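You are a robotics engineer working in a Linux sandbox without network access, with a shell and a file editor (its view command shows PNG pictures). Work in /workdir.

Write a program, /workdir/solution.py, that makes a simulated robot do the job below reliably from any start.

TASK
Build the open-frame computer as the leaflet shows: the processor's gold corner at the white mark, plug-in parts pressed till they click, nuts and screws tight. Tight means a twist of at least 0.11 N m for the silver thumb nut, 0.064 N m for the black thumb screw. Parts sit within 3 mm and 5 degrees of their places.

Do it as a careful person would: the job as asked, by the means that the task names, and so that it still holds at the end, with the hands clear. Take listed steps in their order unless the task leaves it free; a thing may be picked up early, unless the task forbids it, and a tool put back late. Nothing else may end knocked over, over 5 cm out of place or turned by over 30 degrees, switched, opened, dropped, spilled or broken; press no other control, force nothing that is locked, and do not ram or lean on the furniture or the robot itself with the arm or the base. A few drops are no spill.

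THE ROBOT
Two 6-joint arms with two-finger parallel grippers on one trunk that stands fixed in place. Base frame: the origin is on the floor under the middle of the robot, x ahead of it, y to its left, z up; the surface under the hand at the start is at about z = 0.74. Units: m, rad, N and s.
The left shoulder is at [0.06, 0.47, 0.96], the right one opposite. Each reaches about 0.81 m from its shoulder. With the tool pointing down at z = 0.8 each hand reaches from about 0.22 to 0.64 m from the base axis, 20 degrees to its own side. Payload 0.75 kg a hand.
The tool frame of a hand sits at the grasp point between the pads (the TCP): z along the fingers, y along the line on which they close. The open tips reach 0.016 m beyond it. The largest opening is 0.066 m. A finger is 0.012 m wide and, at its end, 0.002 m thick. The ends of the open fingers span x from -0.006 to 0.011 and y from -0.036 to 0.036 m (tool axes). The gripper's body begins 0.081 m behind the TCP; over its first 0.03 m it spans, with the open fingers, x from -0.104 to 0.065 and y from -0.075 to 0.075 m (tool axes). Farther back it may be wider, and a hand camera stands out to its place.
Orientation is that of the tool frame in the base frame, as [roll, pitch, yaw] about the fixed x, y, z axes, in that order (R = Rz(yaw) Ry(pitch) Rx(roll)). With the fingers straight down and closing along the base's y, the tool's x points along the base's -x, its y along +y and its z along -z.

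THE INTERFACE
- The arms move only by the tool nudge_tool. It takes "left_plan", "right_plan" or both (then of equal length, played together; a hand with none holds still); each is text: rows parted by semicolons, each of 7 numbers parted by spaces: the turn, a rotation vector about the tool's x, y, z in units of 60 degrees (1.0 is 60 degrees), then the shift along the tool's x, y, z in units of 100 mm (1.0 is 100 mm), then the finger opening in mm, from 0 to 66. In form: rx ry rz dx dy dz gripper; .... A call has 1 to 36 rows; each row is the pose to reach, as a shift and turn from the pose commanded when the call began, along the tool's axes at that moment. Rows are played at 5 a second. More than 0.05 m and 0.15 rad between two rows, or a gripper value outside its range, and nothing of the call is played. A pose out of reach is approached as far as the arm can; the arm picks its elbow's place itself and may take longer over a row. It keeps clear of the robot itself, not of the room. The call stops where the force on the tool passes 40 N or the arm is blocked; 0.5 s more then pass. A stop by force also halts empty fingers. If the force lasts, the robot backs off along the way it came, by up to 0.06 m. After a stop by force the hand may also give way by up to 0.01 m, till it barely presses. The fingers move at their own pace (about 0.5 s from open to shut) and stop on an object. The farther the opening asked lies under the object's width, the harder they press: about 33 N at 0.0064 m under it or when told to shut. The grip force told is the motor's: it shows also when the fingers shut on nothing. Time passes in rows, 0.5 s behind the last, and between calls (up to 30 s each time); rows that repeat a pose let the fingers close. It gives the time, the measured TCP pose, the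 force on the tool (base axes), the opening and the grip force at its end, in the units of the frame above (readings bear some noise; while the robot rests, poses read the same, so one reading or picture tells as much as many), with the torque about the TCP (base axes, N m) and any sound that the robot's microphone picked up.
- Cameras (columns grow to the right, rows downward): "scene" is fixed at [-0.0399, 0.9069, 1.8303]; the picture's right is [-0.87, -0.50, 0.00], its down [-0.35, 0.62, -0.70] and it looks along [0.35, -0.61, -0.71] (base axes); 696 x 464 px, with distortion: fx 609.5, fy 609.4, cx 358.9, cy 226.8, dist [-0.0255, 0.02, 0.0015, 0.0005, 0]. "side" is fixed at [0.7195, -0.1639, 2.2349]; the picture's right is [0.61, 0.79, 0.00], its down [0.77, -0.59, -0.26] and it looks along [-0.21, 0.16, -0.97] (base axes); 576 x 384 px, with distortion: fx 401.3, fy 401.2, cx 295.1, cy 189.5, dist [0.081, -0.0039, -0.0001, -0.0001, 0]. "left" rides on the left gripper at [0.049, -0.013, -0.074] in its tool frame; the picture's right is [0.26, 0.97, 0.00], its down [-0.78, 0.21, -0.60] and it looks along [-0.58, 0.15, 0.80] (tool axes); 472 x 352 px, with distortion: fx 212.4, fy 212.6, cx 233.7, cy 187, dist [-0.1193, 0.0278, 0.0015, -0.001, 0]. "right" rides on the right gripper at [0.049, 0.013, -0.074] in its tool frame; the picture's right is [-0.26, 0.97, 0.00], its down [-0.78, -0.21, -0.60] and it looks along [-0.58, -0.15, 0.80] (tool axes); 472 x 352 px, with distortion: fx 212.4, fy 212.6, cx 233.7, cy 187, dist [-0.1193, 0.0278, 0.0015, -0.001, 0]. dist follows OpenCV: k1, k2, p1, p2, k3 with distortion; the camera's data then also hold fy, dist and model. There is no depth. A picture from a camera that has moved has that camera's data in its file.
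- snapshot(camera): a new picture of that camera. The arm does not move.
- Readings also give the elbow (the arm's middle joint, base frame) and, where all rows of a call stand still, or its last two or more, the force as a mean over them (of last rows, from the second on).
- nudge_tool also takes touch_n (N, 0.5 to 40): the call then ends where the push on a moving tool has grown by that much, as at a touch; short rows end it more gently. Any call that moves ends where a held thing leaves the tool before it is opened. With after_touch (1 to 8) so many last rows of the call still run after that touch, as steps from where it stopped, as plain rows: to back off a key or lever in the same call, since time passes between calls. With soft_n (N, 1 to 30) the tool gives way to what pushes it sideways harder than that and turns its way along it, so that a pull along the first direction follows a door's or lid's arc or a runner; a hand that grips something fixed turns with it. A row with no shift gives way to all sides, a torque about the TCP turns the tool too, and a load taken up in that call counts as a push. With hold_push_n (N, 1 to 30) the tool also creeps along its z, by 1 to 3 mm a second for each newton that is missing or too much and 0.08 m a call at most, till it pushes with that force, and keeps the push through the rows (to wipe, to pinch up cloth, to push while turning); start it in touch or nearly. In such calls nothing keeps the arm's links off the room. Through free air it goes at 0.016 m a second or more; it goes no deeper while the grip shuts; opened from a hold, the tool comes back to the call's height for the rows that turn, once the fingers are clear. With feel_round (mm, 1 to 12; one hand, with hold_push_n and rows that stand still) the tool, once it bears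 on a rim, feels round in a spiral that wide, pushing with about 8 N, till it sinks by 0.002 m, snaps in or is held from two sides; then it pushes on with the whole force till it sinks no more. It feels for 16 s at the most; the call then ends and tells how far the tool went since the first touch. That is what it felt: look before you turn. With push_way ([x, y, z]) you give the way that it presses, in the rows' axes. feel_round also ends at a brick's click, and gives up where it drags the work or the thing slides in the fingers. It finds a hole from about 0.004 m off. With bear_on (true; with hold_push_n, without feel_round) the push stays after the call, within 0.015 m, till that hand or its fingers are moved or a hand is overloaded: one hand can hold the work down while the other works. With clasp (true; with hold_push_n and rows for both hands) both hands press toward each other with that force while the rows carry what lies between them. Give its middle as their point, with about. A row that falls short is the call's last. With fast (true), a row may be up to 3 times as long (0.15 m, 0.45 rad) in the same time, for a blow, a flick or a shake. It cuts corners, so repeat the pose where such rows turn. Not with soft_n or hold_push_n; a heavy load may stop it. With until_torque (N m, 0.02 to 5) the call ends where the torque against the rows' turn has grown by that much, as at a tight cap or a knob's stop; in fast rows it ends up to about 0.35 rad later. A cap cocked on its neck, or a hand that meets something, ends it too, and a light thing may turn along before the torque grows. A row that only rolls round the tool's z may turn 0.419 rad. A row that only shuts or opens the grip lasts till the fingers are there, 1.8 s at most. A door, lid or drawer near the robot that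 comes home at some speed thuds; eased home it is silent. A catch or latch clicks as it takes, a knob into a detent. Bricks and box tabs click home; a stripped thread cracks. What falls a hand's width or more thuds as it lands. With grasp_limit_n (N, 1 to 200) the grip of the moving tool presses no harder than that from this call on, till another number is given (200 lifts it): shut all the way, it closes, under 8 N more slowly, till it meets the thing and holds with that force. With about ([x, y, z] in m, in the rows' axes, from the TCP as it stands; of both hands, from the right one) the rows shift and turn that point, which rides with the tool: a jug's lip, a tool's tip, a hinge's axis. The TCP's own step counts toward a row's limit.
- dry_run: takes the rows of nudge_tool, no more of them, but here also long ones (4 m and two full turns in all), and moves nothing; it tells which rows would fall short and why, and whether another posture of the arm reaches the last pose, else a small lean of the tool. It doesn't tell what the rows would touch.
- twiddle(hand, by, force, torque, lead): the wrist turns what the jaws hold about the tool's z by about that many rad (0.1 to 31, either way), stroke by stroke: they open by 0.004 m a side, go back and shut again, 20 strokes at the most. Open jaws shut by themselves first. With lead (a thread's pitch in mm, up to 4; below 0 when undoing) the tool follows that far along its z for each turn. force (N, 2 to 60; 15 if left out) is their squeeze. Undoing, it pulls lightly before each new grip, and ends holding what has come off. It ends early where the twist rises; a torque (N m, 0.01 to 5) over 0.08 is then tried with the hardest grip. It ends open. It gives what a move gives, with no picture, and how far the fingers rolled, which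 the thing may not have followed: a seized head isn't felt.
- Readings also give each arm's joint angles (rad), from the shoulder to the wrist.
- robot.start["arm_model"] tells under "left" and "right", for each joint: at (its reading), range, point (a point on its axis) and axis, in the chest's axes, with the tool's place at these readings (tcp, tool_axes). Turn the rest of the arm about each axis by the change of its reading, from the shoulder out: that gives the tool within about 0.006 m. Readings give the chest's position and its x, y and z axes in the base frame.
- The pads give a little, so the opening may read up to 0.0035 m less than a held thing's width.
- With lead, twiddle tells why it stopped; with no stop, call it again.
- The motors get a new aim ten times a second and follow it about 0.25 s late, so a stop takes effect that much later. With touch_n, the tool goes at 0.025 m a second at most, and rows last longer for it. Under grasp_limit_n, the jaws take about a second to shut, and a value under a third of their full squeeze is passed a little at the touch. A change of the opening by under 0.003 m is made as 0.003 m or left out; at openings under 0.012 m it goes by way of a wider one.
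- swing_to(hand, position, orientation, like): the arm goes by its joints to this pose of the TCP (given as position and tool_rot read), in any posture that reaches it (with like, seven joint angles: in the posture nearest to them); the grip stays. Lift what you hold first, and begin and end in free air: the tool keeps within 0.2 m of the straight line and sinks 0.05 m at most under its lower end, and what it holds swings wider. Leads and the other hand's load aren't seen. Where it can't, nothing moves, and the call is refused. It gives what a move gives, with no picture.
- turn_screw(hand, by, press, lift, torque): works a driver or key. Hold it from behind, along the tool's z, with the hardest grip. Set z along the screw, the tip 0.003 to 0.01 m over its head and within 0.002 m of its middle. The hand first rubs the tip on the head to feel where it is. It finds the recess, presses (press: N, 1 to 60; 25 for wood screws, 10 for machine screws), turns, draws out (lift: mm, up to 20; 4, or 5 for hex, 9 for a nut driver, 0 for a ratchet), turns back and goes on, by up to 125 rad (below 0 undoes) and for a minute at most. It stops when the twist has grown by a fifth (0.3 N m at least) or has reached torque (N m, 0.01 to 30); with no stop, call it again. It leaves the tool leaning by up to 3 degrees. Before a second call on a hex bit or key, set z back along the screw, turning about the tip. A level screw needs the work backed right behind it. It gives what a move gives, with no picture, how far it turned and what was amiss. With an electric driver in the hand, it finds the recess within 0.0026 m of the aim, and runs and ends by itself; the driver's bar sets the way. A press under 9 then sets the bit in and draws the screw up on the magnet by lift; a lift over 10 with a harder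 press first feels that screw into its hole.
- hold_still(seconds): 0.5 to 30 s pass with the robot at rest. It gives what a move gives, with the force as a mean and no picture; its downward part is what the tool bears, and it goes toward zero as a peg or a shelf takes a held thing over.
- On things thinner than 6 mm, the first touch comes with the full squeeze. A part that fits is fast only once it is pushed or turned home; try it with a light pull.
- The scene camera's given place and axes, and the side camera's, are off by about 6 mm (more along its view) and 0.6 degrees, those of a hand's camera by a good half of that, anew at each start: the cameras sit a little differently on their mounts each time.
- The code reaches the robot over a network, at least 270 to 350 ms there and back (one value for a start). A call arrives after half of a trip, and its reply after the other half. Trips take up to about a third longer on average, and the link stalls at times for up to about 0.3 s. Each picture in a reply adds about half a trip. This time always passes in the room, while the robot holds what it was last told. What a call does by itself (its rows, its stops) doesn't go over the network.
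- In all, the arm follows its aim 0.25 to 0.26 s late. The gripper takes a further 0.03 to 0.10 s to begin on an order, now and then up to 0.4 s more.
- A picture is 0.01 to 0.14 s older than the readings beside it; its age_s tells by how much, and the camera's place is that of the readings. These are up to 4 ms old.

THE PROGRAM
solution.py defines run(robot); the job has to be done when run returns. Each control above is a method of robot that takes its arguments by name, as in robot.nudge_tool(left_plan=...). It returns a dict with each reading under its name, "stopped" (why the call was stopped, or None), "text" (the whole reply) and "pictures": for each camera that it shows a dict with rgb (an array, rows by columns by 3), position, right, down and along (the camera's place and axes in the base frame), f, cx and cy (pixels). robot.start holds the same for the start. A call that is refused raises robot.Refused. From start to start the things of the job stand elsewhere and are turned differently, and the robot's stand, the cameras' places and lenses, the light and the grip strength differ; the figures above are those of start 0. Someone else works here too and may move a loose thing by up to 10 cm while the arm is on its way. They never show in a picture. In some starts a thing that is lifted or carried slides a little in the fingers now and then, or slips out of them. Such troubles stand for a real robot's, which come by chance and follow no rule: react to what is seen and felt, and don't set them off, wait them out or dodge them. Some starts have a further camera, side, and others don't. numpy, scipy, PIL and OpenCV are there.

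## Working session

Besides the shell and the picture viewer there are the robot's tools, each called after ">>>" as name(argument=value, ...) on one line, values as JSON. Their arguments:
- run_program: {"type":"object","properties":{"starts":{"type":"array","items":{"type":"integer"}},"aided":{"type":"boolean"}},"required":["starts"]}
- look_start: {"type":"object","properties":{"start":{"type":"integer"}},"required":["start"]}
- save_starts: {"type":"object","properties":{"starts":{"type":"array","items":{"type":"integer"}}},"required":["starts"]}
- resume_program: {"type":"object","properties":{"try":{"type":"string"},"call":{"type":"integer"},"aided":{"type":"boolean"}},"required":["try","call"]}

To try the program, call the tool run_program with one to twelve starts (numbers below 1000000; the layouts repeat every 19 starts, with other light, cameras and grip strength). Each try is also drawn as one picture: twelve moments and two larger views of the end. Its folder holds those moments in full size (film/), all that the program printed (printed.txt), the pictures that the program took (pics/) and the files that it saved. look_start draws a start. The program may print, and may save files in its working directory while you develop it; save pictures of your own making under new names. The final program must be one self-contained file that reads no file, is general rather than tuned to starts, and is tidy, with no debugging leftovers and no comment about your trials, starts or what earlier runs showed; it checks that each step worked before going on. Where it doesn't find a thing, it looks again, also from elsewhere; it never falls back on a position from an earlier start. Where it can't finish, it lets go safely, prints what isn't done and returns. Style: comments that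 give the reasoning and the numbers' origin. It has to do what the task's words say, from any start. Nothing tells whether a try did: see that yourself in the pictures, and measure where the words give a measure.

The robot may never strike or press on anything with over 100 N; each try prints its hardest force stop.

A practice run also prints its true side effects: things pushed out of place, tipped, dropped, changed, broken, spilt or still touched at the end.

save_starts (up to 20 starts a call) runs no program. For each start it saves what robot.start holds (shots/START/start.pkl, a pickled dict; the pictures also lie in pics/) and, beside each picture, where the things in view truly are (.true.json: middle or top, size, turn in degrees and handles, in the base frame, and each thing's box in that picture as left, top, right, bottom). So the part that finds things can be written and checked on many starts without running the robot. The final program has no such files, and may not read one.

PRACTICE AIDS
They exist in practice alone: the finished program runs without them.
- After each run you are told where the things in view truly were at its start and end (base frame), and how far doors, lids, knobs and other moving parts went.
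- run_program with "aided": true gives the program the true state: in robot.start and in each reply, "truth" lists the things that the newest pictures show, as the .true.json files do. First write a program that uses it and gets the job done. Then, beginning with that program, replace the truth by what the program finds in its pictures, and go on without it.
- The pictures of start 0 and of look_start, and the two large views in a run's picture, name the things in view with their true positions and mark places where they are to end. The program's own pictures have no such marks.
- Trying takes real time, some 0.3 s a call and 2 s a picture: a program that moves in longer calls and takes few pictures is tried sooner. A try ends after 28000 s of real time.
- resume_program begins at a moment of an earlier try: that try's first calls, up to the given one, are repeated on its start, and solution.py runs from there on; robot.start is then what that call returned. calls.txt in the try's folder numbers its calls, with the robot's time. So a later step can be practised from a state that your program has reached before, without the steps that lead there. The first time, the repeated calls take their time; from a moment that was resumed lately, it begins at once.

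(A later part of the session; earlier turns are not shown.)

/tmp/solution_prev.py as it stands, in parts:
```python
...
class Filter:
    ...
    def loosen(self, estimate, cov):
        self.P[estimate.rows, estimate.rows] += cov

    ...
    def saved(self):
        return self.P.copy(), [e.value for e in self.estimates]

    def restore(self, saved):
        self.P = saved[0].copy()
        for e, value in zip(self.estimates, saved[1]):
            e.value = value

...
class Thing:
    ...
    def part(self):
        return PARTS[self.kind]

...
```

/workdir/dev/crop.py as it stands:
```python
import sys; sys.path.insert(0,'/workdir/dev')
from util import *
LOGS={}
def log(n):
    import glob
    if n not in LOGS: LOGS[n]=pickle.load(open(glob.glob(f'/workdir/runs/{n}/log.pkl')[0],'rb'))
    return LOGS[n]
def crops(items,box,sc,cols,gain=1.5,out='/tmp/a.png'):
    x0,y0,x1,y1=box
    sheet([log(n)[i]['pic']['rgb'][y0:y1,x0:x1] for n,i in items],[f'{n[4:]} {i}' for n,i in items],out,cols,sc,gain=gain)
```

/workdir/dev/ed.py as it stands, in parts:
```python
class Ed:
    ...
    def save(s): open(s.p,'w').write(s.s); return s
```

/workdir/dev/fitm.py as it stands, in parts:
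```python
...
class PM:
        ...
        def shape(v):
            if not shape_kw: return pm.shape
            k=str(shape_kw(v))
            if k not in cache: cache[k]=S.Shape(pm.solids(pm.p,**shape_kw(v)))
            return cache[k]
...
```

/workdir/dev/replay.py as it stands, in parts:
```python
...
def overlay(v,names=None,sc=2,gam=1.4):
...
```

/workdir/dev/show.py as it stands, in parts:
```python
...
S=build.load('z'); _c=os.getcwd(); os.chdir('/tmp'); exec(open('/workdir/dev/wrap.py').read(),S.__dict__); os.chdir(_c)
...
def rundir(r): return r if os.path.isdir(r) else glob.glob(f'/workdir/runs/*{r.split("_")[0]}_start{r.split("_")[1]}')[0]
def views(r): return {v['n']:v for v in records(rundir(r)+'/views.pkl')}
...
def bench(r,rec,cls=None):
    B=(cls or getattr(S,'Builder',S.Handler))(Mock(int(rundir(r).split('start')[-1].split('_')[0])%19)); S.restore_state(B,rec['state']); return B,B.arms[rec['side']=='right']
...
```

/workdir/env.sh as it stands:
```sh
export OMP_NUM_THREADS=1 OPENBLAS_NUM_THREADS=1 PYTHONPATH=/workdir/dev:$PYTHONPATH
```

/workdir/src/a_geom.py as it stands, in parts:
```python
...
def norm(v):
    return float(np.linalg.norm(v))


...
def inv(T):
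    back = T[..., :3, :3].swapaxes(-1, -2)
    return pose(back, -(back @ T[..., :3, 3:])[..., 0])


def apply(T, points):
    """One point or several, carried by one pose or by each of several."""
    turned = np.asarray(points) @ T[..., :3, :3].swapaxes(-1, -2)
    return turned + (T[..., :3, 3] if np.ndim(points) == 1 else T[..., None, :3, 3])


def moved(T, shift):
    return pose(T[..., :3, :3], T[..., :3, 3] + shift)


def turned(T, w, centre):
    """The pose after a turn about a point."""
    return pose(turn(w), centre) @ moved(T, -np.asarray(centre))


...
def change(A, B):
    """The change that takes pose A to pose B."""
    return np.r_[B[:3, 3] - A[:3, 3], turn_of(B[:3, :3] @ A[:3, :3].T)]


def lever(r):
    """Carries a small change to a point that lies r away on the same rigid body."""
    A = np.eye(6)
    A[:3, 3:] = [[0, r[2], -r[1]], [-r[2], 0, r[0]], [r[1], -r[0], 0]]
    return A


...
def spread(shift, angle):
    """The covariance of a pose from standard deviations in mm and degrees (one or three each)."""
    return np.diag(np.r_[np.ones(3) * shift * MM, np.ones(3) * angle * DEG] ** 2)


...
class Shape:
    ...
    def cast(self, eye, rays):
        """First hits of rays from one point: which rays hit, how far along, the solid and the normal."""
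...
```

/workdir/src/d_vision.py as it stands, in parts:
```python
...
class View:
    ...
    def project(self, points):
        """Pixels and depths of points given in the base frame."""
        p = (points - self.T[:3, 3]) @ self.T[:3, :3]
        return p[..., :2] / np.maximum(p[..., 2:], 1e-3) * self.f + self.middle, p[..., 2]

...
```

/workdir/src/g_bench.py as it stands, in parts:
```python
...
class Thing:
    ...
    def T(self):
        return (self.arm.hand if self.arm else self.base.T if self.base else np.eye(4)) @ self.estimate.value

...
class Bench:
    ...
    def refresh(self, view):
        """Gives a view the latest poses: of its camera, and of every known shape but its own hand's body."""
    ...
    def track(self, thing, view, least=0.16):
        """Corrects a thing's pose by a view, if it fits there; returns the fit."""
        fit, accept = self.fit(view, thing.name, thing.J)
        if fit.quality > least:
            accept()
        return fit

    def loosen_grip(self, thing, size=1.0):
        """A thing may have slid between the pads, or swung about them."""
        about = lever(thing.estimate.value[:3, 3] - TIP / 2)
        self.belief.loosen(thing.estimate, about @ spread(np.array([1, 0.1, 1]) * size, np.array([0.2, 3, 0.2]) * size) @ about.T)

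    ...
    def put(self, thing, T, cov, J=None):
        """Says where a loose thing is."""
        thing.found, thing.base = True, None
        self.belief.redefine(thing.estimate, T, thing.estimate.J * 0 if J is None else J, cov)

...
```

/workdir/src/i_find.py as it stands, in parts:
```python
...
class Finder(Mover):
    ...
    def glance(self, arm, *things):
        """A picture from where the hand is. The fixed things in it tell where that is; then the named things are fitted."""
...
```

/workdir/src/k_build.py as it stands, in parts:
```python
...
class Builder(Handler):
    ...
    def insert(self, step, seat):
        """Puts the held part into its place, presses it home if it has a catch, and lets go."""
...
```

```bash
cd /workdir/dev; . ../env.sh; cat > /tmp/q.py <<'E'
import sys; sys.path.insert(0,'/workdir/dev')
from show import *
np.set_printoptions(precision=3,suppress=True,linewidth=200)
r='35_218'; V=views(r); n=497
B,arm=bench(r,V[n]); B.link.robot.snapshot=lambda camera:{'pictures':{camera:V[n]['pic']}}
th=B.things['cooler']; v=B.refresh(B.glance(arm))
print(th.T, S.apply(S.inv(th.T),v.T[:3,3])*1e3, list(v.scene))
p=S.apply(th.T,np.array([[0,0,0],[17,17,0],[-17,-17,0],[22,46,34],[-22,-46,34]])*1e-3); px,d=v.project(p); print(px,d, v.size)
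print(v.cast(px,v.scene))
print(len(v.scene['cooler'][0].solids), len(th.part.shape.solids))
im=overlay(v,['cooler'],2); save(im)
E
python3 /tmp/q.py; grep -n "def overlay" -A14 replay.py
```

```text
[[-0.217 -0.853 -0.475  0.628]
 [-0.379  0.522 -0.764  0.395]
 [ 0.9    0.014 -0.436  0.818]
 [ 0.     0.     0.     1.   ]] [ -3.365  19.309 -81.527] ['table', 'stand', 'frame', 'left tray', 'right tray', 'leaflet', 'cloth', 'processor', 'socket frame', 'nut 1', 'nut 2', 'heat shield', 'memory 1', 'memory 2', 'cooler', 'fan', 'sound card', 'graphics card', 'screw 1', 'screw 2', 'disk', 'left fingers', 'right fingers', 'other hand']
[[272.806 158.023]
 [306.132 212.781]
 [235.637  96.951]
 [288.41  263.528]
 [242.429  68.119]] [0.079 0.083 0.074 0.12  0.104] [568 448]
(array([0.079, 0.244, 0.17 , 0.446, 0.105]), array([14, 20,  0,  2, 14]), array([16,  6,  2,  5,  7]), array([[ 0.475,  0.764,  0.436],
       [ 0.012,  1.   ,  0.008],
       [ 0.   ,  0.   ,  1.   ],
       [ 0.   , -0.001,  1.   ],
       [-0.853,  0.522,  0.014]]))
27 27
21:def overlay(v,names=None,sc=2,gam=1.4):
22-    im=(255*(v.rgb/255.)**(1/gam)).astype(np.uint8); im=cv2.resize(im,None,fx=sc,fy=sc,interpolation=cv2.INTER_CUBIC)
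23-    for n in names or [n for n in v.scene if n not in('table','stand','other hand')]:
24-        e=S.Edges(v,n,v.scene[n][1],.5,3000)
25-        if e.count==0: continue
26-        t,su=e.targets(np.zeros(e.count),1.)
27-        for p,ok in zip(e.pixels,su/e.weight):
28-            x,y=((p+.5)*sc-.5).round().astype(int); im[y:y+2,x:x+2]=(0,255,255) if ok>.25 else (255,0,255)
29-    return im
```

View /tmp/a.png

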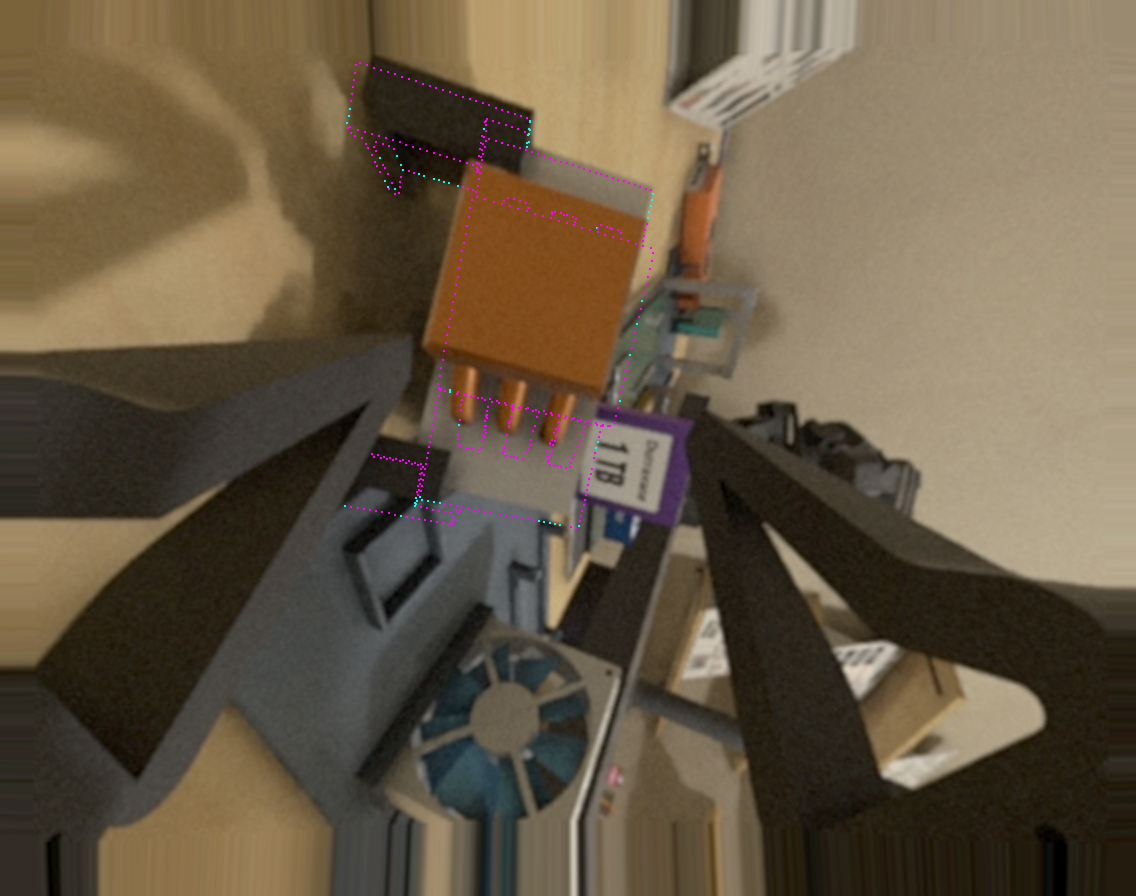

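```bash
cd /workdir; . ./env.sh; grep -n "^def dangling" -A18 src/c_parts.py; grep -n "^class Part" -A24 src/c_parts.py; sed -n '/def leniency/,/^$/p;/def find(/,/^$/p;/def home_region/,/^$/p' src/i_small.py; for r in 035 034 033 032 031 030; do grep -H -B1 "is not where it was" runs/${r}_start*/log.txt 2>/dev/null | grep confirm | sed 's/runs.//;s/.log.txt//' | awk '{print $1,$4,$5,$6}' | tr '\n' ';'; done
```

```text
178:def dangling(point, centre, across, width, ways, beyond, leans=(0,), price=1.0):
179-    """Grips so far from the centre of mass that the part swings down under them when it is lifted.
180-
181-    On a thin tab the hand may also lean out of its plane.
182-    """
183-    down = np.subtract(centre, point) * (1 - np.abs(across))
184-    hung = itertools.cycle(pinch(point, across, width, down, 0, beyond))
185-    grips = zip((grip for way in ways for grip in pinch(point, across, width, way, 45, beyond, price)), hung)
186-    return [Grip(turned(grip.hand, grip.hand[:3, 0] * lean * DEG, np.array(point) * MM), last.hand, grip.width,
187-                 grip.price + (lean / 15) ** 2) for grip, last in grips for lean in leans]
188-
189-
190-class Part:
191-    """A kind of thing.
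192-
193-    rests are its own directions that may point up when it lies loose, stands those in which it
194-    may be set down to change the grip, and likes the turns that leave it as it was.
195-    """
196-
190:class Part:
191-    """A kind of thing.
192-
193-    rests are its own directions that may point up when it lies loose, stands those in which it
194-    may be set down to change the grip, and likes the turns that leave it as it was.
195-    """
196-
197-    def __init__(self, shape, mass=0.0, rests=(Z,), stands=(Z,), centre=None, grips=(), likes=(), round=False):
198-        self.shape, self.mass, self.loose, self.round = shape, mass, mass > 0, round
199-        self.rests, self.stands, self.grips = np.array(rests), stands, grips
200-        self.centre = shape.centre if centre is None else np.array(centre) * MM
201-        self.likes = np.array([np.eye(4), *(turned(np.eye(4), w, shape.centre) for w in likes)])
202-
203-    @functools.cached_property
204-    def cloud(self):
205-        return self.shape.cloud(max(3 * MM, self.shape.radius / 11))
206-
207-
208-HALF_TURN, QUARTER_TURNS = [Z * np.pi], X * np.pi / 2 * np.arange(4)[:, None]
209-PARTS = {
210-    'frame': Part(FRAME), 'left tray': Part(LEFT_TRAY), 'right tray': Part(RIGHT_TRAY),
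211-    'leaflet': Part(LEAFLET), 'cloth': Part(CLOTH, round=True),
212-    'processor': Part(PROCESSOR, 0.03, grips=pinch((0, 0, 3), X, 34.2, beyond=0) + pinch((0, 0, 3), Y, 34.2, beyond=0)),
213-    'socket frame': Part(SOCKET_FRAME, 0.03, grips=pinch((0, 0, 3), X, 54, beyond=4) + pinch((0, 0, 1.4), X, 54, beyond=0, price=1),
214-                         likes=HALF_TURN),
    def leniency(thing):
        """A part that was sought in vain may lie in a shadow. If less is asked, at worst the fingers shut on nothing."""
        return min(0.025 * thing.misfits, 0.08)

    def home_region(self, thing):
        """Round the holder that a part belongs to, as far as it may have tumbled."""
        holder, local = HOLDERS.get(thing.name, ('right tray', at(-135, 0, 0)))
        return region_round((self.things[holder].T @ local)[:3, 3], (0.2, 0.2) if thing.name in HOLDERS else (0.085, 0.19))

    def find(self, thing):
        """Seeks a thing round where it last was, then where it belongs, then farther and farther afield."""
        last, home, rejected = thing.centre, self.home_region(thing), []
        regions = [home, region_round(np.mean(home, 0), (0.22, 0.3))]
        if last[2] > TABLE:
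            regions.insert(int(thing.part.round and within(home, last)), region_round(last, (0.13, 0.13)))
            regions.append(region_round(last, (0.25, 0.3)))
        for region in regions:
            with contextlib.suppress(Trouble):
                return self.seek_small(thing, region, rejected) if thing.part.round else self.seek(thing, region)
        raise Trouble(f'the {thing.kind} was not found')

035_start212-518 cooler 0.0776 ;035_start217-317 heat shield 0.242;035_start218-486 cooler 0.0948 ;035_start218-497 cooler 0.21 ;035_start218-540 cooler 0.0264 ;035_start224-834 screw 1 -0.0685;035_start226-543 cooler 0.0855 ;033_start199-89 graphics card 0.235;033_start199-97 graphics card 0.212;030_start178-636 fan 0.063 ;030_start178-652 fan 0.0806 ;030_start180-447 cooler 0.0498 ;030_start188-668 cooler 0.0306 ;030_start189-619 heat shield 0.0238;
```

```bash
cd /workdir; . ./env.sh; cat > /tmp/q.py <<'E'
import glob,re
for f in sorted(glob.glob('/workdir/runs/03[05]_start*/log.txt')):
    step=None; out=[]
    for l in open(f):
        w=l.split()
        if len(w)<3: continue
        if w[2]=='STEP': step=' '.join(w[3:]); out.append('\n   '+step+':') if step.startswith('screw') else None
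        if step and step.startswith('screw'):
            if w[2]=='looked': last=re.findall(r'\[\[?([-\d.]+) ([\d.]+)\]',l)
            if w[2] in('over','seen','let'): out.append(w[2][0]+'/'.join(a for a,b in last))
            if w[2]=='SHIFTED': out.append('SH')
            if w[2]=='TROUBLE': out.append('T:'+' '.join(w[5:10]))
    print(f.split('/')[3],' '.join(out))
E
python3 /tmp/q.py | cut -c1-230; cd dev; timeout 200 python3 show.py 35_226:1097,1105,1108,1109,1115,1116,1123,1124 "screw 2" 35
```

```text
030_start171 
   screw 1: o0.4/0.5 s0.5/0.6 l0.7/0.5 
   screw 2: o0.4/0.6 s0.4/0.6 l0.6/0.5
030_start172 
   screw 1: o0.5/0.5 s0.5/0.7 l0.7/0.6 
   screw 2: o0.4/0.7 s0.7/0.7 l0.7/0.8
030_start173 
   screw 1: o0.4/0.6 s0.3/0.3 l0.8/0.6 
   screw 2: o0.5/0.4 s0.5/0.6 l0.7/0.6
030_start176 
   screw 1: o0.5/0.6 s0.3/0.6 l0.6/0.4 
   screw 2: T:the fingers do not hold T:the fingers do not hold
030_start178 
   screw 1: o0.3/0.5 s0.4/0.4 l0.8/0.5 
   screw 2: o0.6/0.7 s0.5/0.7 l0.7/0.6
030_start180 
   screw 1: o0.5/0.4 s0.6/0.4 l0.7/0.6 
   screw 2: o0.5/0.4 s0.5/0.6 l0.6/0.4
030_start181 
   screw 1: o0.3/0.5 s0.2/0.6 l0.7/0.5 
   screw 2: o0.6/0.8 s0/0.7 l0.6/0.8
030_start183 
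   screw 1: T:something is in the way T:no way to take the T:the fingers do not hold o0.4/0.5 s0.3/0.7 l0.6/0.4 
   screw 2: T:the screw was not found
030_start184 
   screw 1: o0.5/0.5 s0.3/0.7 l0.7/0.6 
   screw 2: o0.2/0.2 s0.2/0.1 s0.1/0.2 s0.2/0.2 T:the screw does not go o0.3/0.1 s0.3/0.2 s0.3/0.1 l0.2/0.4 T:the screw is not on T:the screw is not on
030_start185 
   screw 1: o0.5/0.4 s0.6/0.5 l0.6/0.6 
   screw 2: o0.5/0.6 s0/0.8 l0.7/0.8
030_start188 
   screw 1: T:something is in the way o0.5/0.4 s0.4/0.6 l0.7/0.4 
   screw 2: o0.2/0.2 T:something is in the way o0.1/0.2 T:something is in the way o0.2/0.2 s0.1/0.2 l0/0.2 T:the screw is not on T:no way to take the T:no way to take the T:no way to take the
030_start189 
035_start212 
   screw 1: o0.6/0.5 s0.5/0.5 l0.7/0.4 
   screw 2: T:something is in the way T:the fingers do not hold o0/0.6 s0/0.7 l0.7/0.8
035_start213 
   screw 1: o0.5/0.4 s0.4/0.5 l0.6/0.5 
   screw 2: o0.5/0.5 s0.5/0.6 l0.6/0.4
035_start215 
   screw 1: o0.6/0.6 s0.5/0.7 l0.7/0.6 
   screw 2: o0.5/0.5 s0.4/0.5 s0.5/0.6 l0.6/0.5
035_start216 
   screw 1: o0.5/0.5 s0.6/0.6 l0.7/0.5 
   screw 2: o0.4/0.5 s0.2/0.3 l0.7/0.5
035_start217 
   screw 1: o0.5/0.6 s0.5/0.6 l0.7/0.5 
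   screw 2: o0.5/0.5 s0.5/0.6 l0.6/0.5
035_start218 
   screw 1: o0.5/0.6 s0.5/0.5 l0.6/0.6 
   screw 2: o0.5/0.6 s0.4/0.6 l0.6/0.4
035_start220 
   screw 1: SH o0.5/0.6 s0.5/0.5 l0.7/0.4 
   screw 2: o0.4/0.6 s0.6/0.7 l0.6/0.4
035_start221 
   screw 1: o0.5/0.3 s0.5/0.5 l0.6/0.6 
   screw 2: o0.6/0.7 s0.5/0.7 l0.7/0.7
035_start222 
   screw 1: o0.4/0.4 s0.4/0.5 l0.6/0.4 
   screw 2: o0.5/0.6 s0.3/0.7 l0.5/0.4
035_start224 
   screw 1: T:the screw is not where T:something is in the way T:something is in the way T:stopped in row 3 (right
035_start225 
   screw 1: T:something is in the way o0.4/0.3 s0.3/0.3 l0.7/0.7 
   screw 2: o0.5/0.6 s0.5/0.7 l0.6/0.5
035_start226 
   screw 1: T:row 10 (row 10: the o0.5/0.6 s0.4/0.7 l0.7/0.6 
   screw 2: T:row 8 (row 8: the T:row 10 (row 10: the T:row 10 (row 10: the T:the fingers do not hold o0.3/0.1 SH s0.3/0.5 l0.4/0.4 T:the screw is not on
```

View /tmp/a.png

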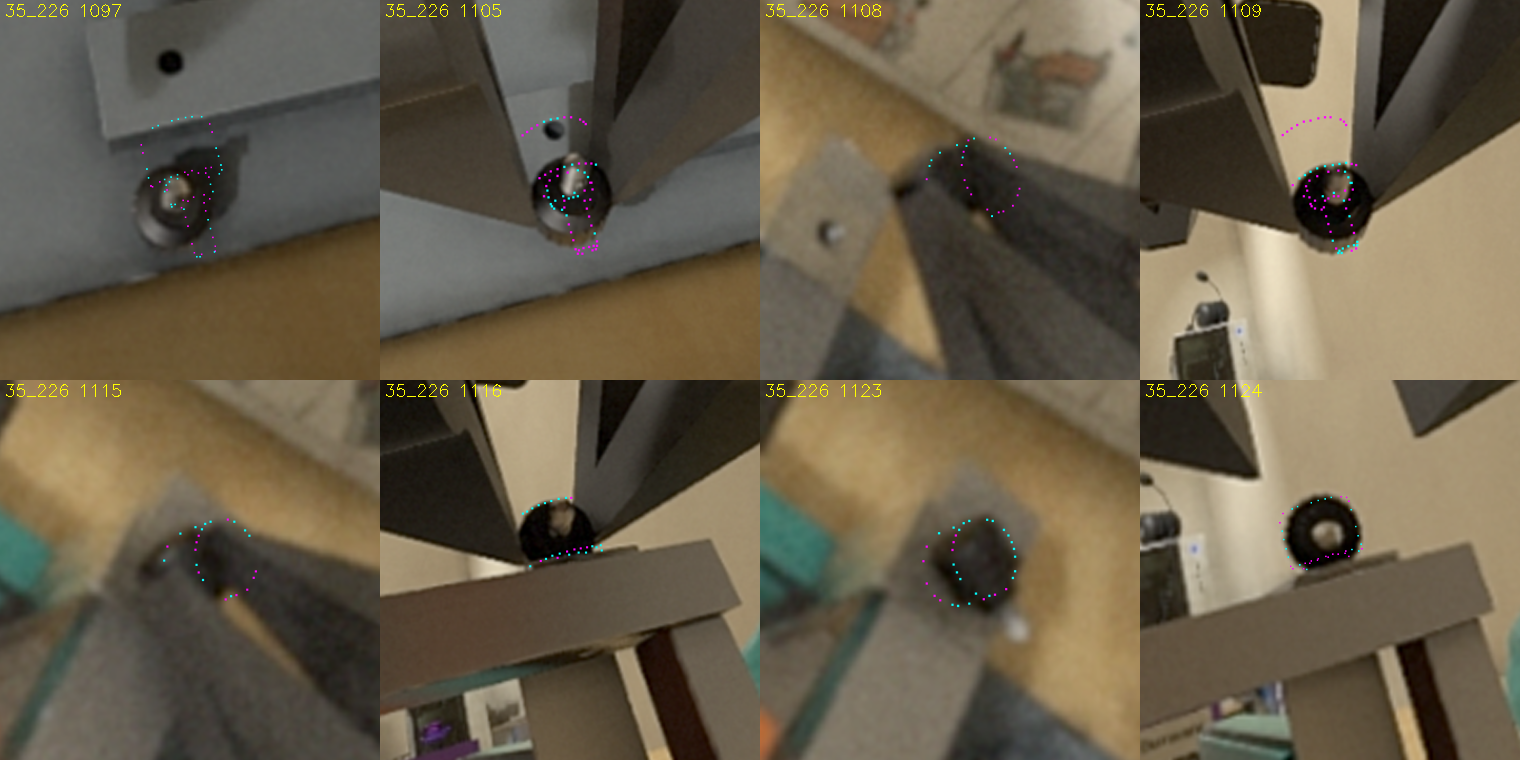

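```bash
cd /workdir; . ./env.sh; sed -n '1,/def leniency/p' src/i_small.py; grep -n "^def round_grips" -A12 src/c_parts.py; grep -n "^SCREW\|^NUT" -A2 src/c_parts.py; grep -n "'nut':" -A2 src/c_parts.py
```

```text
# ----------------------------------------------------------------------------------------------
# Nuts and screws are too small and too plain for a search by colour. They are spotted as marks on
# the bare table or tray, and then every way that they can lie is tried in close pictures.
# ----------------------------------------------------------------------------------------------

def blurred(image, sigma):
    return cv2.GaussianBlur(image.astype(np.float32), (0, 0), sigma)


def square(half):
    return np.stack(np.meshgrid(*[np.arange(-half, half + 1.0)] * 2), -1)


def lines(half):
    """Masks of straight lines through the middle of a square, 30 degrees apart."""
    grid = square(half)
    masks = (np.abs(grid @ rz(np.arange(0, 180, 30))[:, :2, 0].T) < 0.6) & ((grid ** 2).sum(-1) < len(grid) ** 2 / 4)[..., None]
    return np.ascontiguousarray(masks.T, np.uint8)


def lies(kind, step):
    """Turns of a nut or screw, about step degrees apart. A nut may also lean on an edge, or rest on its cone."""
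    tilts = (0, 16, 47, 90, 180) if kind == 'nut' else (0, 90, 180)
    return np.array([rz(yaw) @ ry(tilt) for tilt in tilts
                     for yaw in np.linspace(0, 360, max(1, int(360 * np.sin(tilt * DEG) / step)), endpoint=False)])


class Match:
    """How well a nut or screw fits one picture, for each of some turns and each shift of up to 16 pixels round a place."""
    SHIFT, HALF = 16, 28

    def __init__(self, kind, evidence, place, turns):
        view, part = evidence.view, PARTS[kind]
        pixel, depth = view.project(place)
        self.view, self.pixel, self.scale = view, pixel, view.f / depth * MM
        shiny, dark = self.signs(kind, evidence, square(self.HALF + self.SHIFT) + pixel.round())
        shifts = square(self.SHIFT).reshape(-1, 2) / self.scale * MM @ view.T[:3, :2].T
        patch = square(self.HALF) + pixel.round()
        rays = view.rays(patch)
        # The camera's own place is only good to about 1.5 mm.
        slack = -0.03 * ((square(4) / self.scale / 1.5) ** 2).sum(-1)
        self.scores = []
        for R in turns:
            view.scene[kind] = part.shape, pose(R, place - R @ part.centre)
            far, _, material, normal = view.cast(patch, {kind: view.scene[kind]})
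            area = (far < view.lookup(evidence.depth, patch) + 12 * MM) / self.scale ** 2
            # Metal only stands out where it mirrors what is overhead, not where it mirrors the ground.
            sky = 0.5 + 0.5 * (rays - 2 * (rays * normal).sum(-1, keepdims=True) * normal)[..., 2] / np.linalg.norm(rays, axis=-1)
            score = sum(cv2.matchTemplate(np.float32(sign), np.float32(weight * (material == MATERIAL[name])), cv2.TM_CCORR)
                        for sign, weight, name in ((shiny, area * sky, 'metal'), (dark, area, 'black')))
            edges = Edges(view, kind, view.scene[kind][1], 0.7)
            if edges.count >= 8:
                edges.weight = np.maximum(edges.weight, 0.7)
                score += edges.score(np.c_[shifts, 0 * shifts]).reshape(score.shape) / (edges.weight.sum() + 5)
            # As a nut, anything scores some 0.25 more. With that taken off, the two kinds can be compared.
            self.scores.append(grey_dilation(score - 0.25 * (kind == 'nut'), structure=slack, mode='nearest'))
        del view.scene[kind]

    def signs(self, kind, evidence, pixels):
        """What a square mm of metal, and one of black, adds to the score at these pixels (weights set on close pictures).

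        The ends of a nut are told by the spot of its hole, those of a screw by the bright streak of its stem.
        """
        light, metal, black = (self.view.lookup(plane, pixels) for plane in (
            self.view.image[..., 0], evidence.gain(MATERIAL['metal']), evidence.gain(MATERIAL['black'])))
        if kind == 'nut':  # Unlike a thin shadow, a hole is darker than what lies on both sides of it along any line.
            dark, bright = (np.min([cv2.morphologyEx(light, hat, line) for line in lines(int(4 * self.scale))], 0)
                            for hat in (cv2.MORPH_BLACKHAT, cv2.MORPH_TOPHAT))
            # It is the brighter of the two where the face round it mirrors something dark.
            return 1e-3 * metal, 0.07 * (np.minimum(np.maximum(dark, 0.6 * bright), 0.7) - 0.12)
        disc = cv2.getStructuringElement(cv2.MORPH_ELLIPSE, (int(6.5 * self.scale) | 1,) * 2)
        return 2e-3 * metal + 0.017 * np.minimum(cv2.morphologyEx(light, cv2.MORPH_TOPHAT, disc), 0.8), 4e-4 * black

    def at(self, turn_index, places):
        cells = np.float32(self.view.project(places)[0] - self.pixel + self.SHIFT)
        return cv2.remap(self.scores[turn_index], cells[None], None, cv2.INTER_LINEAR)[0]


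Spot = collections.namedtuple('Spot', 'score kind T place')


class Surveyor(Finder):
    # In close pictures a nut scores 0.25 or more and a bare place 0.16 at most; a screw 0.39 or more and a shadow up to 0.29.
    SMALL_GOOD = {'nut': 0.21, 'screw': 0.33}

    def ground(self):
        """The map of heights, without pins and the like."""
        return cv2.medianBlur(self.heights(), 5)

    def marks(self, kind, evidence, region, count):
        """Places where the ground differs from the ground round it: darker for a screw, brighter or in hue for a nut."""
        step = 1.5 * MM
        xy = np.stack(np.meshgrid(*(np.arange(a, b, step) for a, b in zip(*region))), -1)
        height, heat, sights = self.ground()[MAP.cells(xy)], 0, 0.5
        for e in evidence:
            pixels, depth = e.view.project(np.dstack([xy, TABLE + height]))
            image = cv2.remap(e.image, np.float32(pixels), None, cv2.INTER_LINEAR)
            sight = e.view.inside(pixels) & (depth > 0.04) & (depth < e.view.lookup(e.depth, pixels) + 5 * MM)
            odd, plain = np.zeros(height.shape), np.zeros(height.shape)
            for level in (0, 6, 17.5):  # the table, a tray, and the screws' block or the board
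                flat = weight = cv2.erode(np.uint8(sight & (np.abs(height / MM - level) < 2)), np.ones((3, 3)))
                for _ in range(2):
                    off = image - blurred(image * weight[..., None], 10) / (blurred(weight, 10)[..., None] + 1e-6)
                    weight = flat * np.exp(-(off ** 2).sum(-1) / 0.1)
                sign = (np.maximum(off[..., 0], 0) + 1.5 * np.linalg.norm(off[..., 1:], axis=-1) - 0.08 if kind == 'nut'
                        else -off[..., 0] - 0.15)
                odd, plain = odd + flat * np.clip(sign, 0, 0.45), plain + flat
            spot = blurred(odd, 3.3) / np.maximum(blurred(plain, 3.3), 0.5) - 0.8 * blurred(odd, 10) / np.maximum(blurred(plain, 10), 0.3)
            # The part's middle is some 7 mm up, so it shows against the ground behind it.
            behind = np.float32((xy + (xy - e.T[:2, 3]) * 7 * MM / (e.T[2, 3] - TABLE) - xy[0, 0]) / step)
            seen = cv2.remap(np.minimum(2 * blurred(plain, 3.3), 1), behind, None, cv2.INTER_LINEAR)
            heat, sights = heat + cv2.remap(spot, behind, None, cv2.INTER_LINEAR) * seen, sights + seen
        heat = np.float32(heat / sights)
        if kind == 'nut':  # What runs on for 40 mm along some line is an edge or a cable.
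            heat -= np.max([cv2.morphologyEx(cv2.dilate(heat, np.ones((3, 3))), cv2.MORPH_OPEN, line) for line in lines(13)], 0).clip(0)
        peaks = (heat >= cv2.dilate(heat, np.ones((11, 11)))) & (heat > 0.01) & (xy[..., 0] > self.table_edge())
        return np.dstack([xy, TABLE + height + 7 * MM])[peaks][np.argsort(-heat[peaks])[:count]]

    def ranking(self, kind, matches, place, turns, bonus=0):
        """For each turn the best score and pose within 9 mm of a place, resting on the ground; the best first."""
        part, xy, ground = PARTS[kind], square(13).reshape(-1, 2) * 0.7 * MM + place[:2], self.ground()
        levels = np.concatenate([spread_by(ground, np.ones((3, 3)))[MAP.cells(xy)] for spread_by in (cv2.erode, cv2.dilate)])
        points = part.shape.points - part.centre
        thick, ranked = np.linalg.norm(points[:, :2], axis=1) > 3 * MM, []
        for k, (R, extra) in enumerate(zip(turns, bonus - 0.04 * (turns[:, 2, 2] < -0.9))):
            # A screw's stem may reach down into a hole.
            places = np.c_[np.r_[xy, xy], TABLE + np.maximum(levels - (points[thick] @ R[2]).min(), -(points @ R[2]).min())]
            scores = np.mean([match.at(k, places) for match in matches], 0) + extra
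            ranked.append(Spot(scores.max(), kind, pose(R, places[scores.argmax()] - R @ part.centre), places[scores.argmax()]))
        return sorted(ranked, key=lambda spot: -spot.score)

    def best_lie(self, kind, evidence, place, step):
        turns = lies(kind, step)
        return self.ranking(kind, [Match(kind, e, place, turns) for e in evidence], place, turns)[0]

    def loose_small(self):
        return [thing for thing in self.things.values() if thing.kind in ('nut', 'screw') and not (thing.base or thing.arm)]

    @staticmethod
    def leniency(thing):
165:def round_grips(height, width, beyond, length):
166-    """Grips on the thick end of a nut or screw: when it stands, upright or on its head, and to 5.2 mm under its axis when it lies.
167-
168-    Beside a wall a finger may only find room nearer to the thin end, with the hand leaning away, or at the two ends.
169-    """
170-    return (repeated(pinch((0, 0, height), X, width, swing=30, beyond=beyond), pose(rz(np.arange(0, 180, 15))))
171-            + repeated(pinch((0, 0, length - 5.5), X, width, swing=30, beyond=0, price=1), pose(rz(np.arange(0, 180, 30))))
172-            + pinch((0, 0, length - 1.8), Y, width, Z, 52.5, 0) + pinch((5.2, 0, height), Y, width, X, 60, 0)
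173-            + pinch((5.2, 0, height - 3), Y, width, X, 45, 0, 1)
174-            + repeated(pinch((2.8, 0, height), Y, width, X, 45, 0, 1.5), pose(rz(np.array([-20, 20]))))
175-            + [grip for aside in (-2.5, 0, 2.5) for grip in pinch((5.2, aside, length / 2), Z, length, X, 15, 0, 2 + abs(aside) / 3)])
176-
177-
77:NUT = Shape(rod('metal', (0, 0), 8.9, (4, 14)) + rod('metal', (0, 0), 5.1, (0.1, 4), end_radius=8.9)
78-            + rod('black', (0, 0), 2, (0, 14.1), sides=12))
79-
--
102:SCREW = Shape(rod('black', (0, 0), 6.8, (13.4, 23)) + rod('black', (0, 0), 4, (9.4, 13.4), sides=12)
103-              + rod('metal', (0, 0), 1.9, (0.2, 9.4), sides=12))
104-
215:    'nut': Part(NUT, 0.02, stands=(Z, -X), centre=(0, 0, 8), grips=round_grips(8.8, 17.4, 4, 14), round=True),
216-    'heat shield': Part(SHIELD, 0.03, (Z, X), grips=pinch((0, 0, 3.5), X, 22, beyond=0), likes=HALF_TURN),
217-    'memory': Part(MEMORY, 0.04, (Z, Y), (), grips=along_top((0, 0, 28), X, (0, -35, 35), Y, 7, 10), likes=HALF_TURN),
```

```bash
cd /workdir/dev; . ../env.sh; cat > /tmp/q.py <<'E'
import sys; sys.path.insert(0,'/workdir/dev')
from show import *
np.set_printoptions(precision=2,suppress=True,linewidth=200)
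MM,DEG=S.MM,S.DEG
for f in sorted(glob.glob('/workdir/runs/03[05]_start*/log.txt'))[int(sys.argv[1])::2]:
    d=os.path.dirname(f); step=None; V=None
    for l in open(f):
        w=l.split()
        if len(w)<3: continue
        if w[2]=='STEP': step=' '.join(w[3:])
        if w[2]=='lifted' and step[:3] in('scr','nut'):
            V=V or views(d); n=int(w[0])
            if n not in V: continue
            B,arm=bench(d,V[n]); B.link.robot.snapshot=lambda camera:{'pictures':{camera:V[n]['pic']}}
            th=B.things[step]
            if not th.arm: continue
            v=B.glance(arm); B.loosen_grip(th); before=B.belief.saved(); res=[]
            q0=B.track(th,v).quality
            if q0<0.42:
                for a in range(0,360,30):
                    B.belief.restore(before); val=th.estimate.value; c=S.apply(val,th.part.centre)
                    th.estimate.value=S.turned(val,S.Y*a*DEG,c); about=S.lever(th.estimate.value[:3,3]-c)
                    B.belief.loosen(th.estimate,about@S.spread(np.array([2,.3,2]),np.array([2,10,2]))@about.T)
                    res.append(B.track(th,v).quality)
            print(d[-12:],n,step,'%.2f'%q0,np.array(res),flush=True)
E
(timeout 500 python3 /tmp/q.py 0 > /tmp/o0.txt 2>&1 &) ; timeout 500 python3 /tmp/q.py 1 > /tmp/o1.txt 2>&1; sleep 5; cat /tmp/o0.txt /tmp/o1.txt | grep -v '\[\]'; cat /tmp/o0.txt /tmp/o1.txt | grep -c '\[\]'
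```

```text
030_start173 221 nut 2 0.28 [0.3  0.22 0.2  0.24 0.26 0.35 0.32 0.28 0.25 0.34 0.35 0.29]
030_start173 622 screw 1 0.42 [0.44 0.33 0.26 0.26 0.28 0.23 0.3  0.37 0.43 0.39 0.44 0.34]
030_start178 140 nut 1 0.20 [0.21 0.28 0.25 0.27 0.22 0.39 0.31 0.22 0.34 0.33 0.31 0.37]
030_start181 125 nut 1 0.31 [0.31 0.28 0.21 0.31 0.28 0.3  0.35 0.31 0.4  0.34 0.38 0.25]
030_start184 135 nut 1 0.31 [0.31 0.25 0.36 0.34 0.23 0.39 0.36 0.27 0.38 0.3  0.28 0.33]
030_start184 234 nut 2 0.34 [0.34 0.38 0.34 0.34 0.32 0.34 0.38 0.33 0.33 0.27 0.38 0.34]
030_start184 977 screw 2 0.14 [0.14 0.18 0.28 0.35 0.24 0.18 0.28 0.13 0.29 0.39 0.04 0.16]
030_start188 1135 screw 2 0.21 [0.22 0.19 0.14 0.15 0.17 0.11 0.12 0.12 0.1  0.1  0.14 0.11]
035_start215 258 nut 2 0.35 [0.36 0.23 0.23 0.3  0.25 0.37 0.39 0.28 0.37 0.36 0.35 0.32]
035_start215 957 screw 2 0.00 [0. 0. 0. 0. 0. 0. 0. 0. 0. 0. 0. 0.]
035_start217 130 nut 1 0.37 [0.38 0.36 0.33 0.38 0.35 0.37 0.38 0.29 0.29 0.32 0.38 0.29]
035_start220 693 screw 1 0.13 [0.71 0.17 0.35 0.32 0.26 0.11 0.26 0.13 0.4  0.43 0.16 0.17]
035_start222 136 nut 1 0.28 [0.29 0.27 0.32 0.4  0.21 0.35 0.34 0.24 0.28 0.43 0.33 0.29]
035_start225 127 nut 1 0.36 [0.36 0.31 0.24 0.29 0.31 0.34 0.35 0.28 0.3  0.34 0.36 0.29]
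030_start172 131 nut 1 0.28 [0.31 0.26 0.3  0.28 0.24 0.31 0.3  0.28 0.31 0.37 0.35 0.27]
030_start176 173 nut 1 0.34 [0.34 0.23 0.27 0.28 0.24 0.39 0.37 0.23 0.35 0.39 0.35 0.28]
030_start176 281 nut 2 0.32 [0.54 0.32 0.32 0.26 0.24 0.21 0.27 0.25 0.24 0.26 0.28 0.37]
030_start180 124 nut 1 0.37 [0.41 0.38 0.27 0.29 0.3  0.36 0.29 0.22 0.3  0.29 0.25 0.32]
030_start180 255 nut 2 0.39 [0.36 0.44 0.31 0.29 0.24 0.29 0.31 0.33 0.21 0.26 0.33 0.42]
030_start183 1278 screw 1 0.00 [0. 0. 0. 0. 0. 0. 0. 0. 0. 0. 0. 0.]
030_start189 544 nut 2 0.38 [0.37 0.29 0.34 0.44 0.26 0.47 0.46 0.31 0.4  0.39 0.34 0.42]
035_start213 252 nut 2 0.38 [0.41 0.31 0.35 0.4  0.22 0.32 0.42 0.27 0.27 0.42 0.31 0.28]
035_start216 146 nut 1 0.27 [0.32 0.26 0.29 0.35 0.28 0.37 0.31 0.26 0.24 0.41 0.36 0.3 ]
035_start218 972 screw 2 0.00 [0. 0. 0. 0. 0. 0. 0. 0. 0. 0. 0. 0.]
035_start221 720 screw 1 0.00 [0. 0. 0. 0. 0. 0. 0. 0. 0. 0. 0. 0.]
035_start224 148 nut 1 0.39 [0.41 0.31 0.3  0.29 0.29 0.36 0.36 0.26 0.37 0.37 0.37 0.33]
035_start224 254 nut 2 0.38 [0.37 0.29 0.42 0.39 0.36 0.34 0.37 0.35 0.35 0.32 0.43 0.35]
035_start224 818 screw 1 0.00 [0. 0. 0. 0. 0. 0. 0. 0. 0. 0. 0. 0.]
035_start226 125 nut 1 0.37 [0.4  0.25 0.32 0.23 0.26 0.33 0.34 0.28 0.34 0.29 0.32 0.38]
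035_start226 231 nut 2 0.38 [0.36 0.42 0.29 0.31 0.36 0.41 0.39 0.35 0.29 0.26 0.34 0.38]
035_start226 1105 screw 2 0.20 [0.25 0.29 0.3  0.25 0.26 0.17 0.16 0.22 0.14 0.19 0.27 0.24]
77
```

```bash
cd /workdir/dev; . ../env.sh; cat > /tmp/q.py <<'E'
import sys; sys.path.insert(0,'/workdir/dev')
from show import *
np.set_printoptions(precision=2,suppress=True,linewidth=200)
MM,DEG=S.MM,S.DEG
for r,n,name in [('35_212',518,'cooler'),('35_217',317,'heat shield'),('35_218',486,'cooler'),('35_218',497,'cooler'),('35_218',538,'cooler'),('35_218',540,'cooler'),('35_218',673,'cooler'),('35_226',543,'cooler'),('35_224',508,'cooler'),('33_199',89,'graphics card'),('33_199',97,'graphics card'),('30_178',636,'fan'),('30_178',652,'fan'),('30_180',447,'cooler'),('30_188',668,'cooler'),('30_189',619,'heat shield')]:
    V=views(r); B,arm=bench(r,V[n]); B.link.robot.snapshot=lambda camera:{'pictures':{camera:V[n]['pic']}}
    th=B.things[name]; v=B.glance(arm); before=B.belief.saved(); T0=th.T; q0=B.track(th,v,9).quality; res=[]
    for way in (0*S.X,S.X,-S.X,S.Y,-S.Y):
        B.belief.restore(before); B.put(th,S.moved(th.T,v.T[:3,:3]@way*6*MM),S.spread(4,3),th.J); f=B.track(th,v); res.append('%.2f(%.0f,%.0f)'%(f.quality,S.norm(S.change(T0,th.T)[:3])/MM,S.norm(S.change(T0,th.T)[3:])/DEG))
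    nxt=[l.strip() for l in open(rundir(r)+'/log.txt') if ' again ' in l and int(l.split()[0])>n][:1]
    print(r,n,name,'%.2f'%q0,*res,nxt,flush=True)
E
timeout 500 python3 /tmp/q.py; timeout 100 python3 show.py 35_217:317,324,326,328 "heat shield" 45
```

```text
35_212 518 cooler 0.08 0.13(0,0) 0.14(6,0) 0.18(12,1) 0.11(6,0) 0.19(11,3) ['528 1362 again 0.08/-0.60']
35_217 317 heat shield 0.24 0.32(3,3) 0.33(5,2) 0.32(4,3) 0.47(4,2) 0.32(3,3) ['325 891 again 0.40/1.82 0.40/1.82']
35_218 486 cooler 0.09 0.33(11,9) 0.17(8,6) 0.33(11,9) 0.18(7,5) 0.37(13,11) ['495 1271 again 0.53/1.70']
35_218 497 cooler 0.21 0.43(7,4) 0.43(7,4) 0.43(7,4) 0.43(7,4) 0.43(7,4) ['506 1314 again 0.56/1.77']
35_218 538 cooler 0.21 0.23(15,6) 0.21(11,7) 0.17(3,1) 0.22(15,6) 0.23(15,6) ['548 1430 again -0.01/-0.41']
35_218 540 cooler 0.02 0.05(0,0) 0.05(6,0) 0.04(6,0) 0.06(6,0) 0.04(6,0) ['548 1430 again -0.01/-0.41']
35_218 673 cooler 0.11 0.11(0,0) 0.10(6,0) 0.08(6,0) 0.09(6,0) 0.07(6,0) ['677 1673 again -0.05/-1.47']
35_226 543 cooler 0.11 0.09(0,0) 0.11(6,0) 0.17(18,3) 0.14(6,0) 0.16(6,0) ['553 1412 again 0.11/-0.55 0.10/-0.50 0.11/-0.56']
35_224 508 cooler 0.14 0.14(0,0) 0.15(6,0) 0.14(6,0) 0.16(6,0) 0.14(6,0) ['513 1349 again 0.14/0.12']
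33_199 89 graphics card 0.24 0.25(3,2) 0.25(3,2) 0.25(3,2) 0.25(3,2) 0.25(3,2) ['95 392 again 0.47/2.37 0.03/-0.43']
33_199 97 graphics card 0.21 0.25(2,2) 0.25(2,2) 0.25(2,3) 0.25(2,3) 0.25(2,2) ['103 416 again 0.48/2.44 0.04/-0.44']
30_178 636 fan 0.06 0.12(0,0) 0.13(6,0) 0.27(8,6) 0.13(6,0) 0.12(6,0) ['642 1702 again 0.22/0.61 0.18/0.43']
30_178 652 fan 0.08 0.09(0,0) 0.08(6,0) 0.10(6,0) 0.11(6,0) 0.15(6,0) ['658 1741 again 0.12/0.10 0.11/-0.96']
30_180 447 cooler 0.05 0.15(0,0) 0.14(6,0) 0.23(8,7) 0.12(6,0) 0.07(6,0) ['455 1199 again 0.48/0.86']
30_188 668 cooler 0.03 0.06(0,0) 0.06(6,0) 0.05(6,0) 0.04(6,0) 0.06(6,0) ['674 1961 again -0.07/-1.60']
30_189 619 heat shield 0.02 0.05(0,0) 0.07(6,0) 0.09(6,0) 0.06(6,0) 0.04(6,0) ['627 1712 again -0.14/-2.99 -0.08/-2.99']
```

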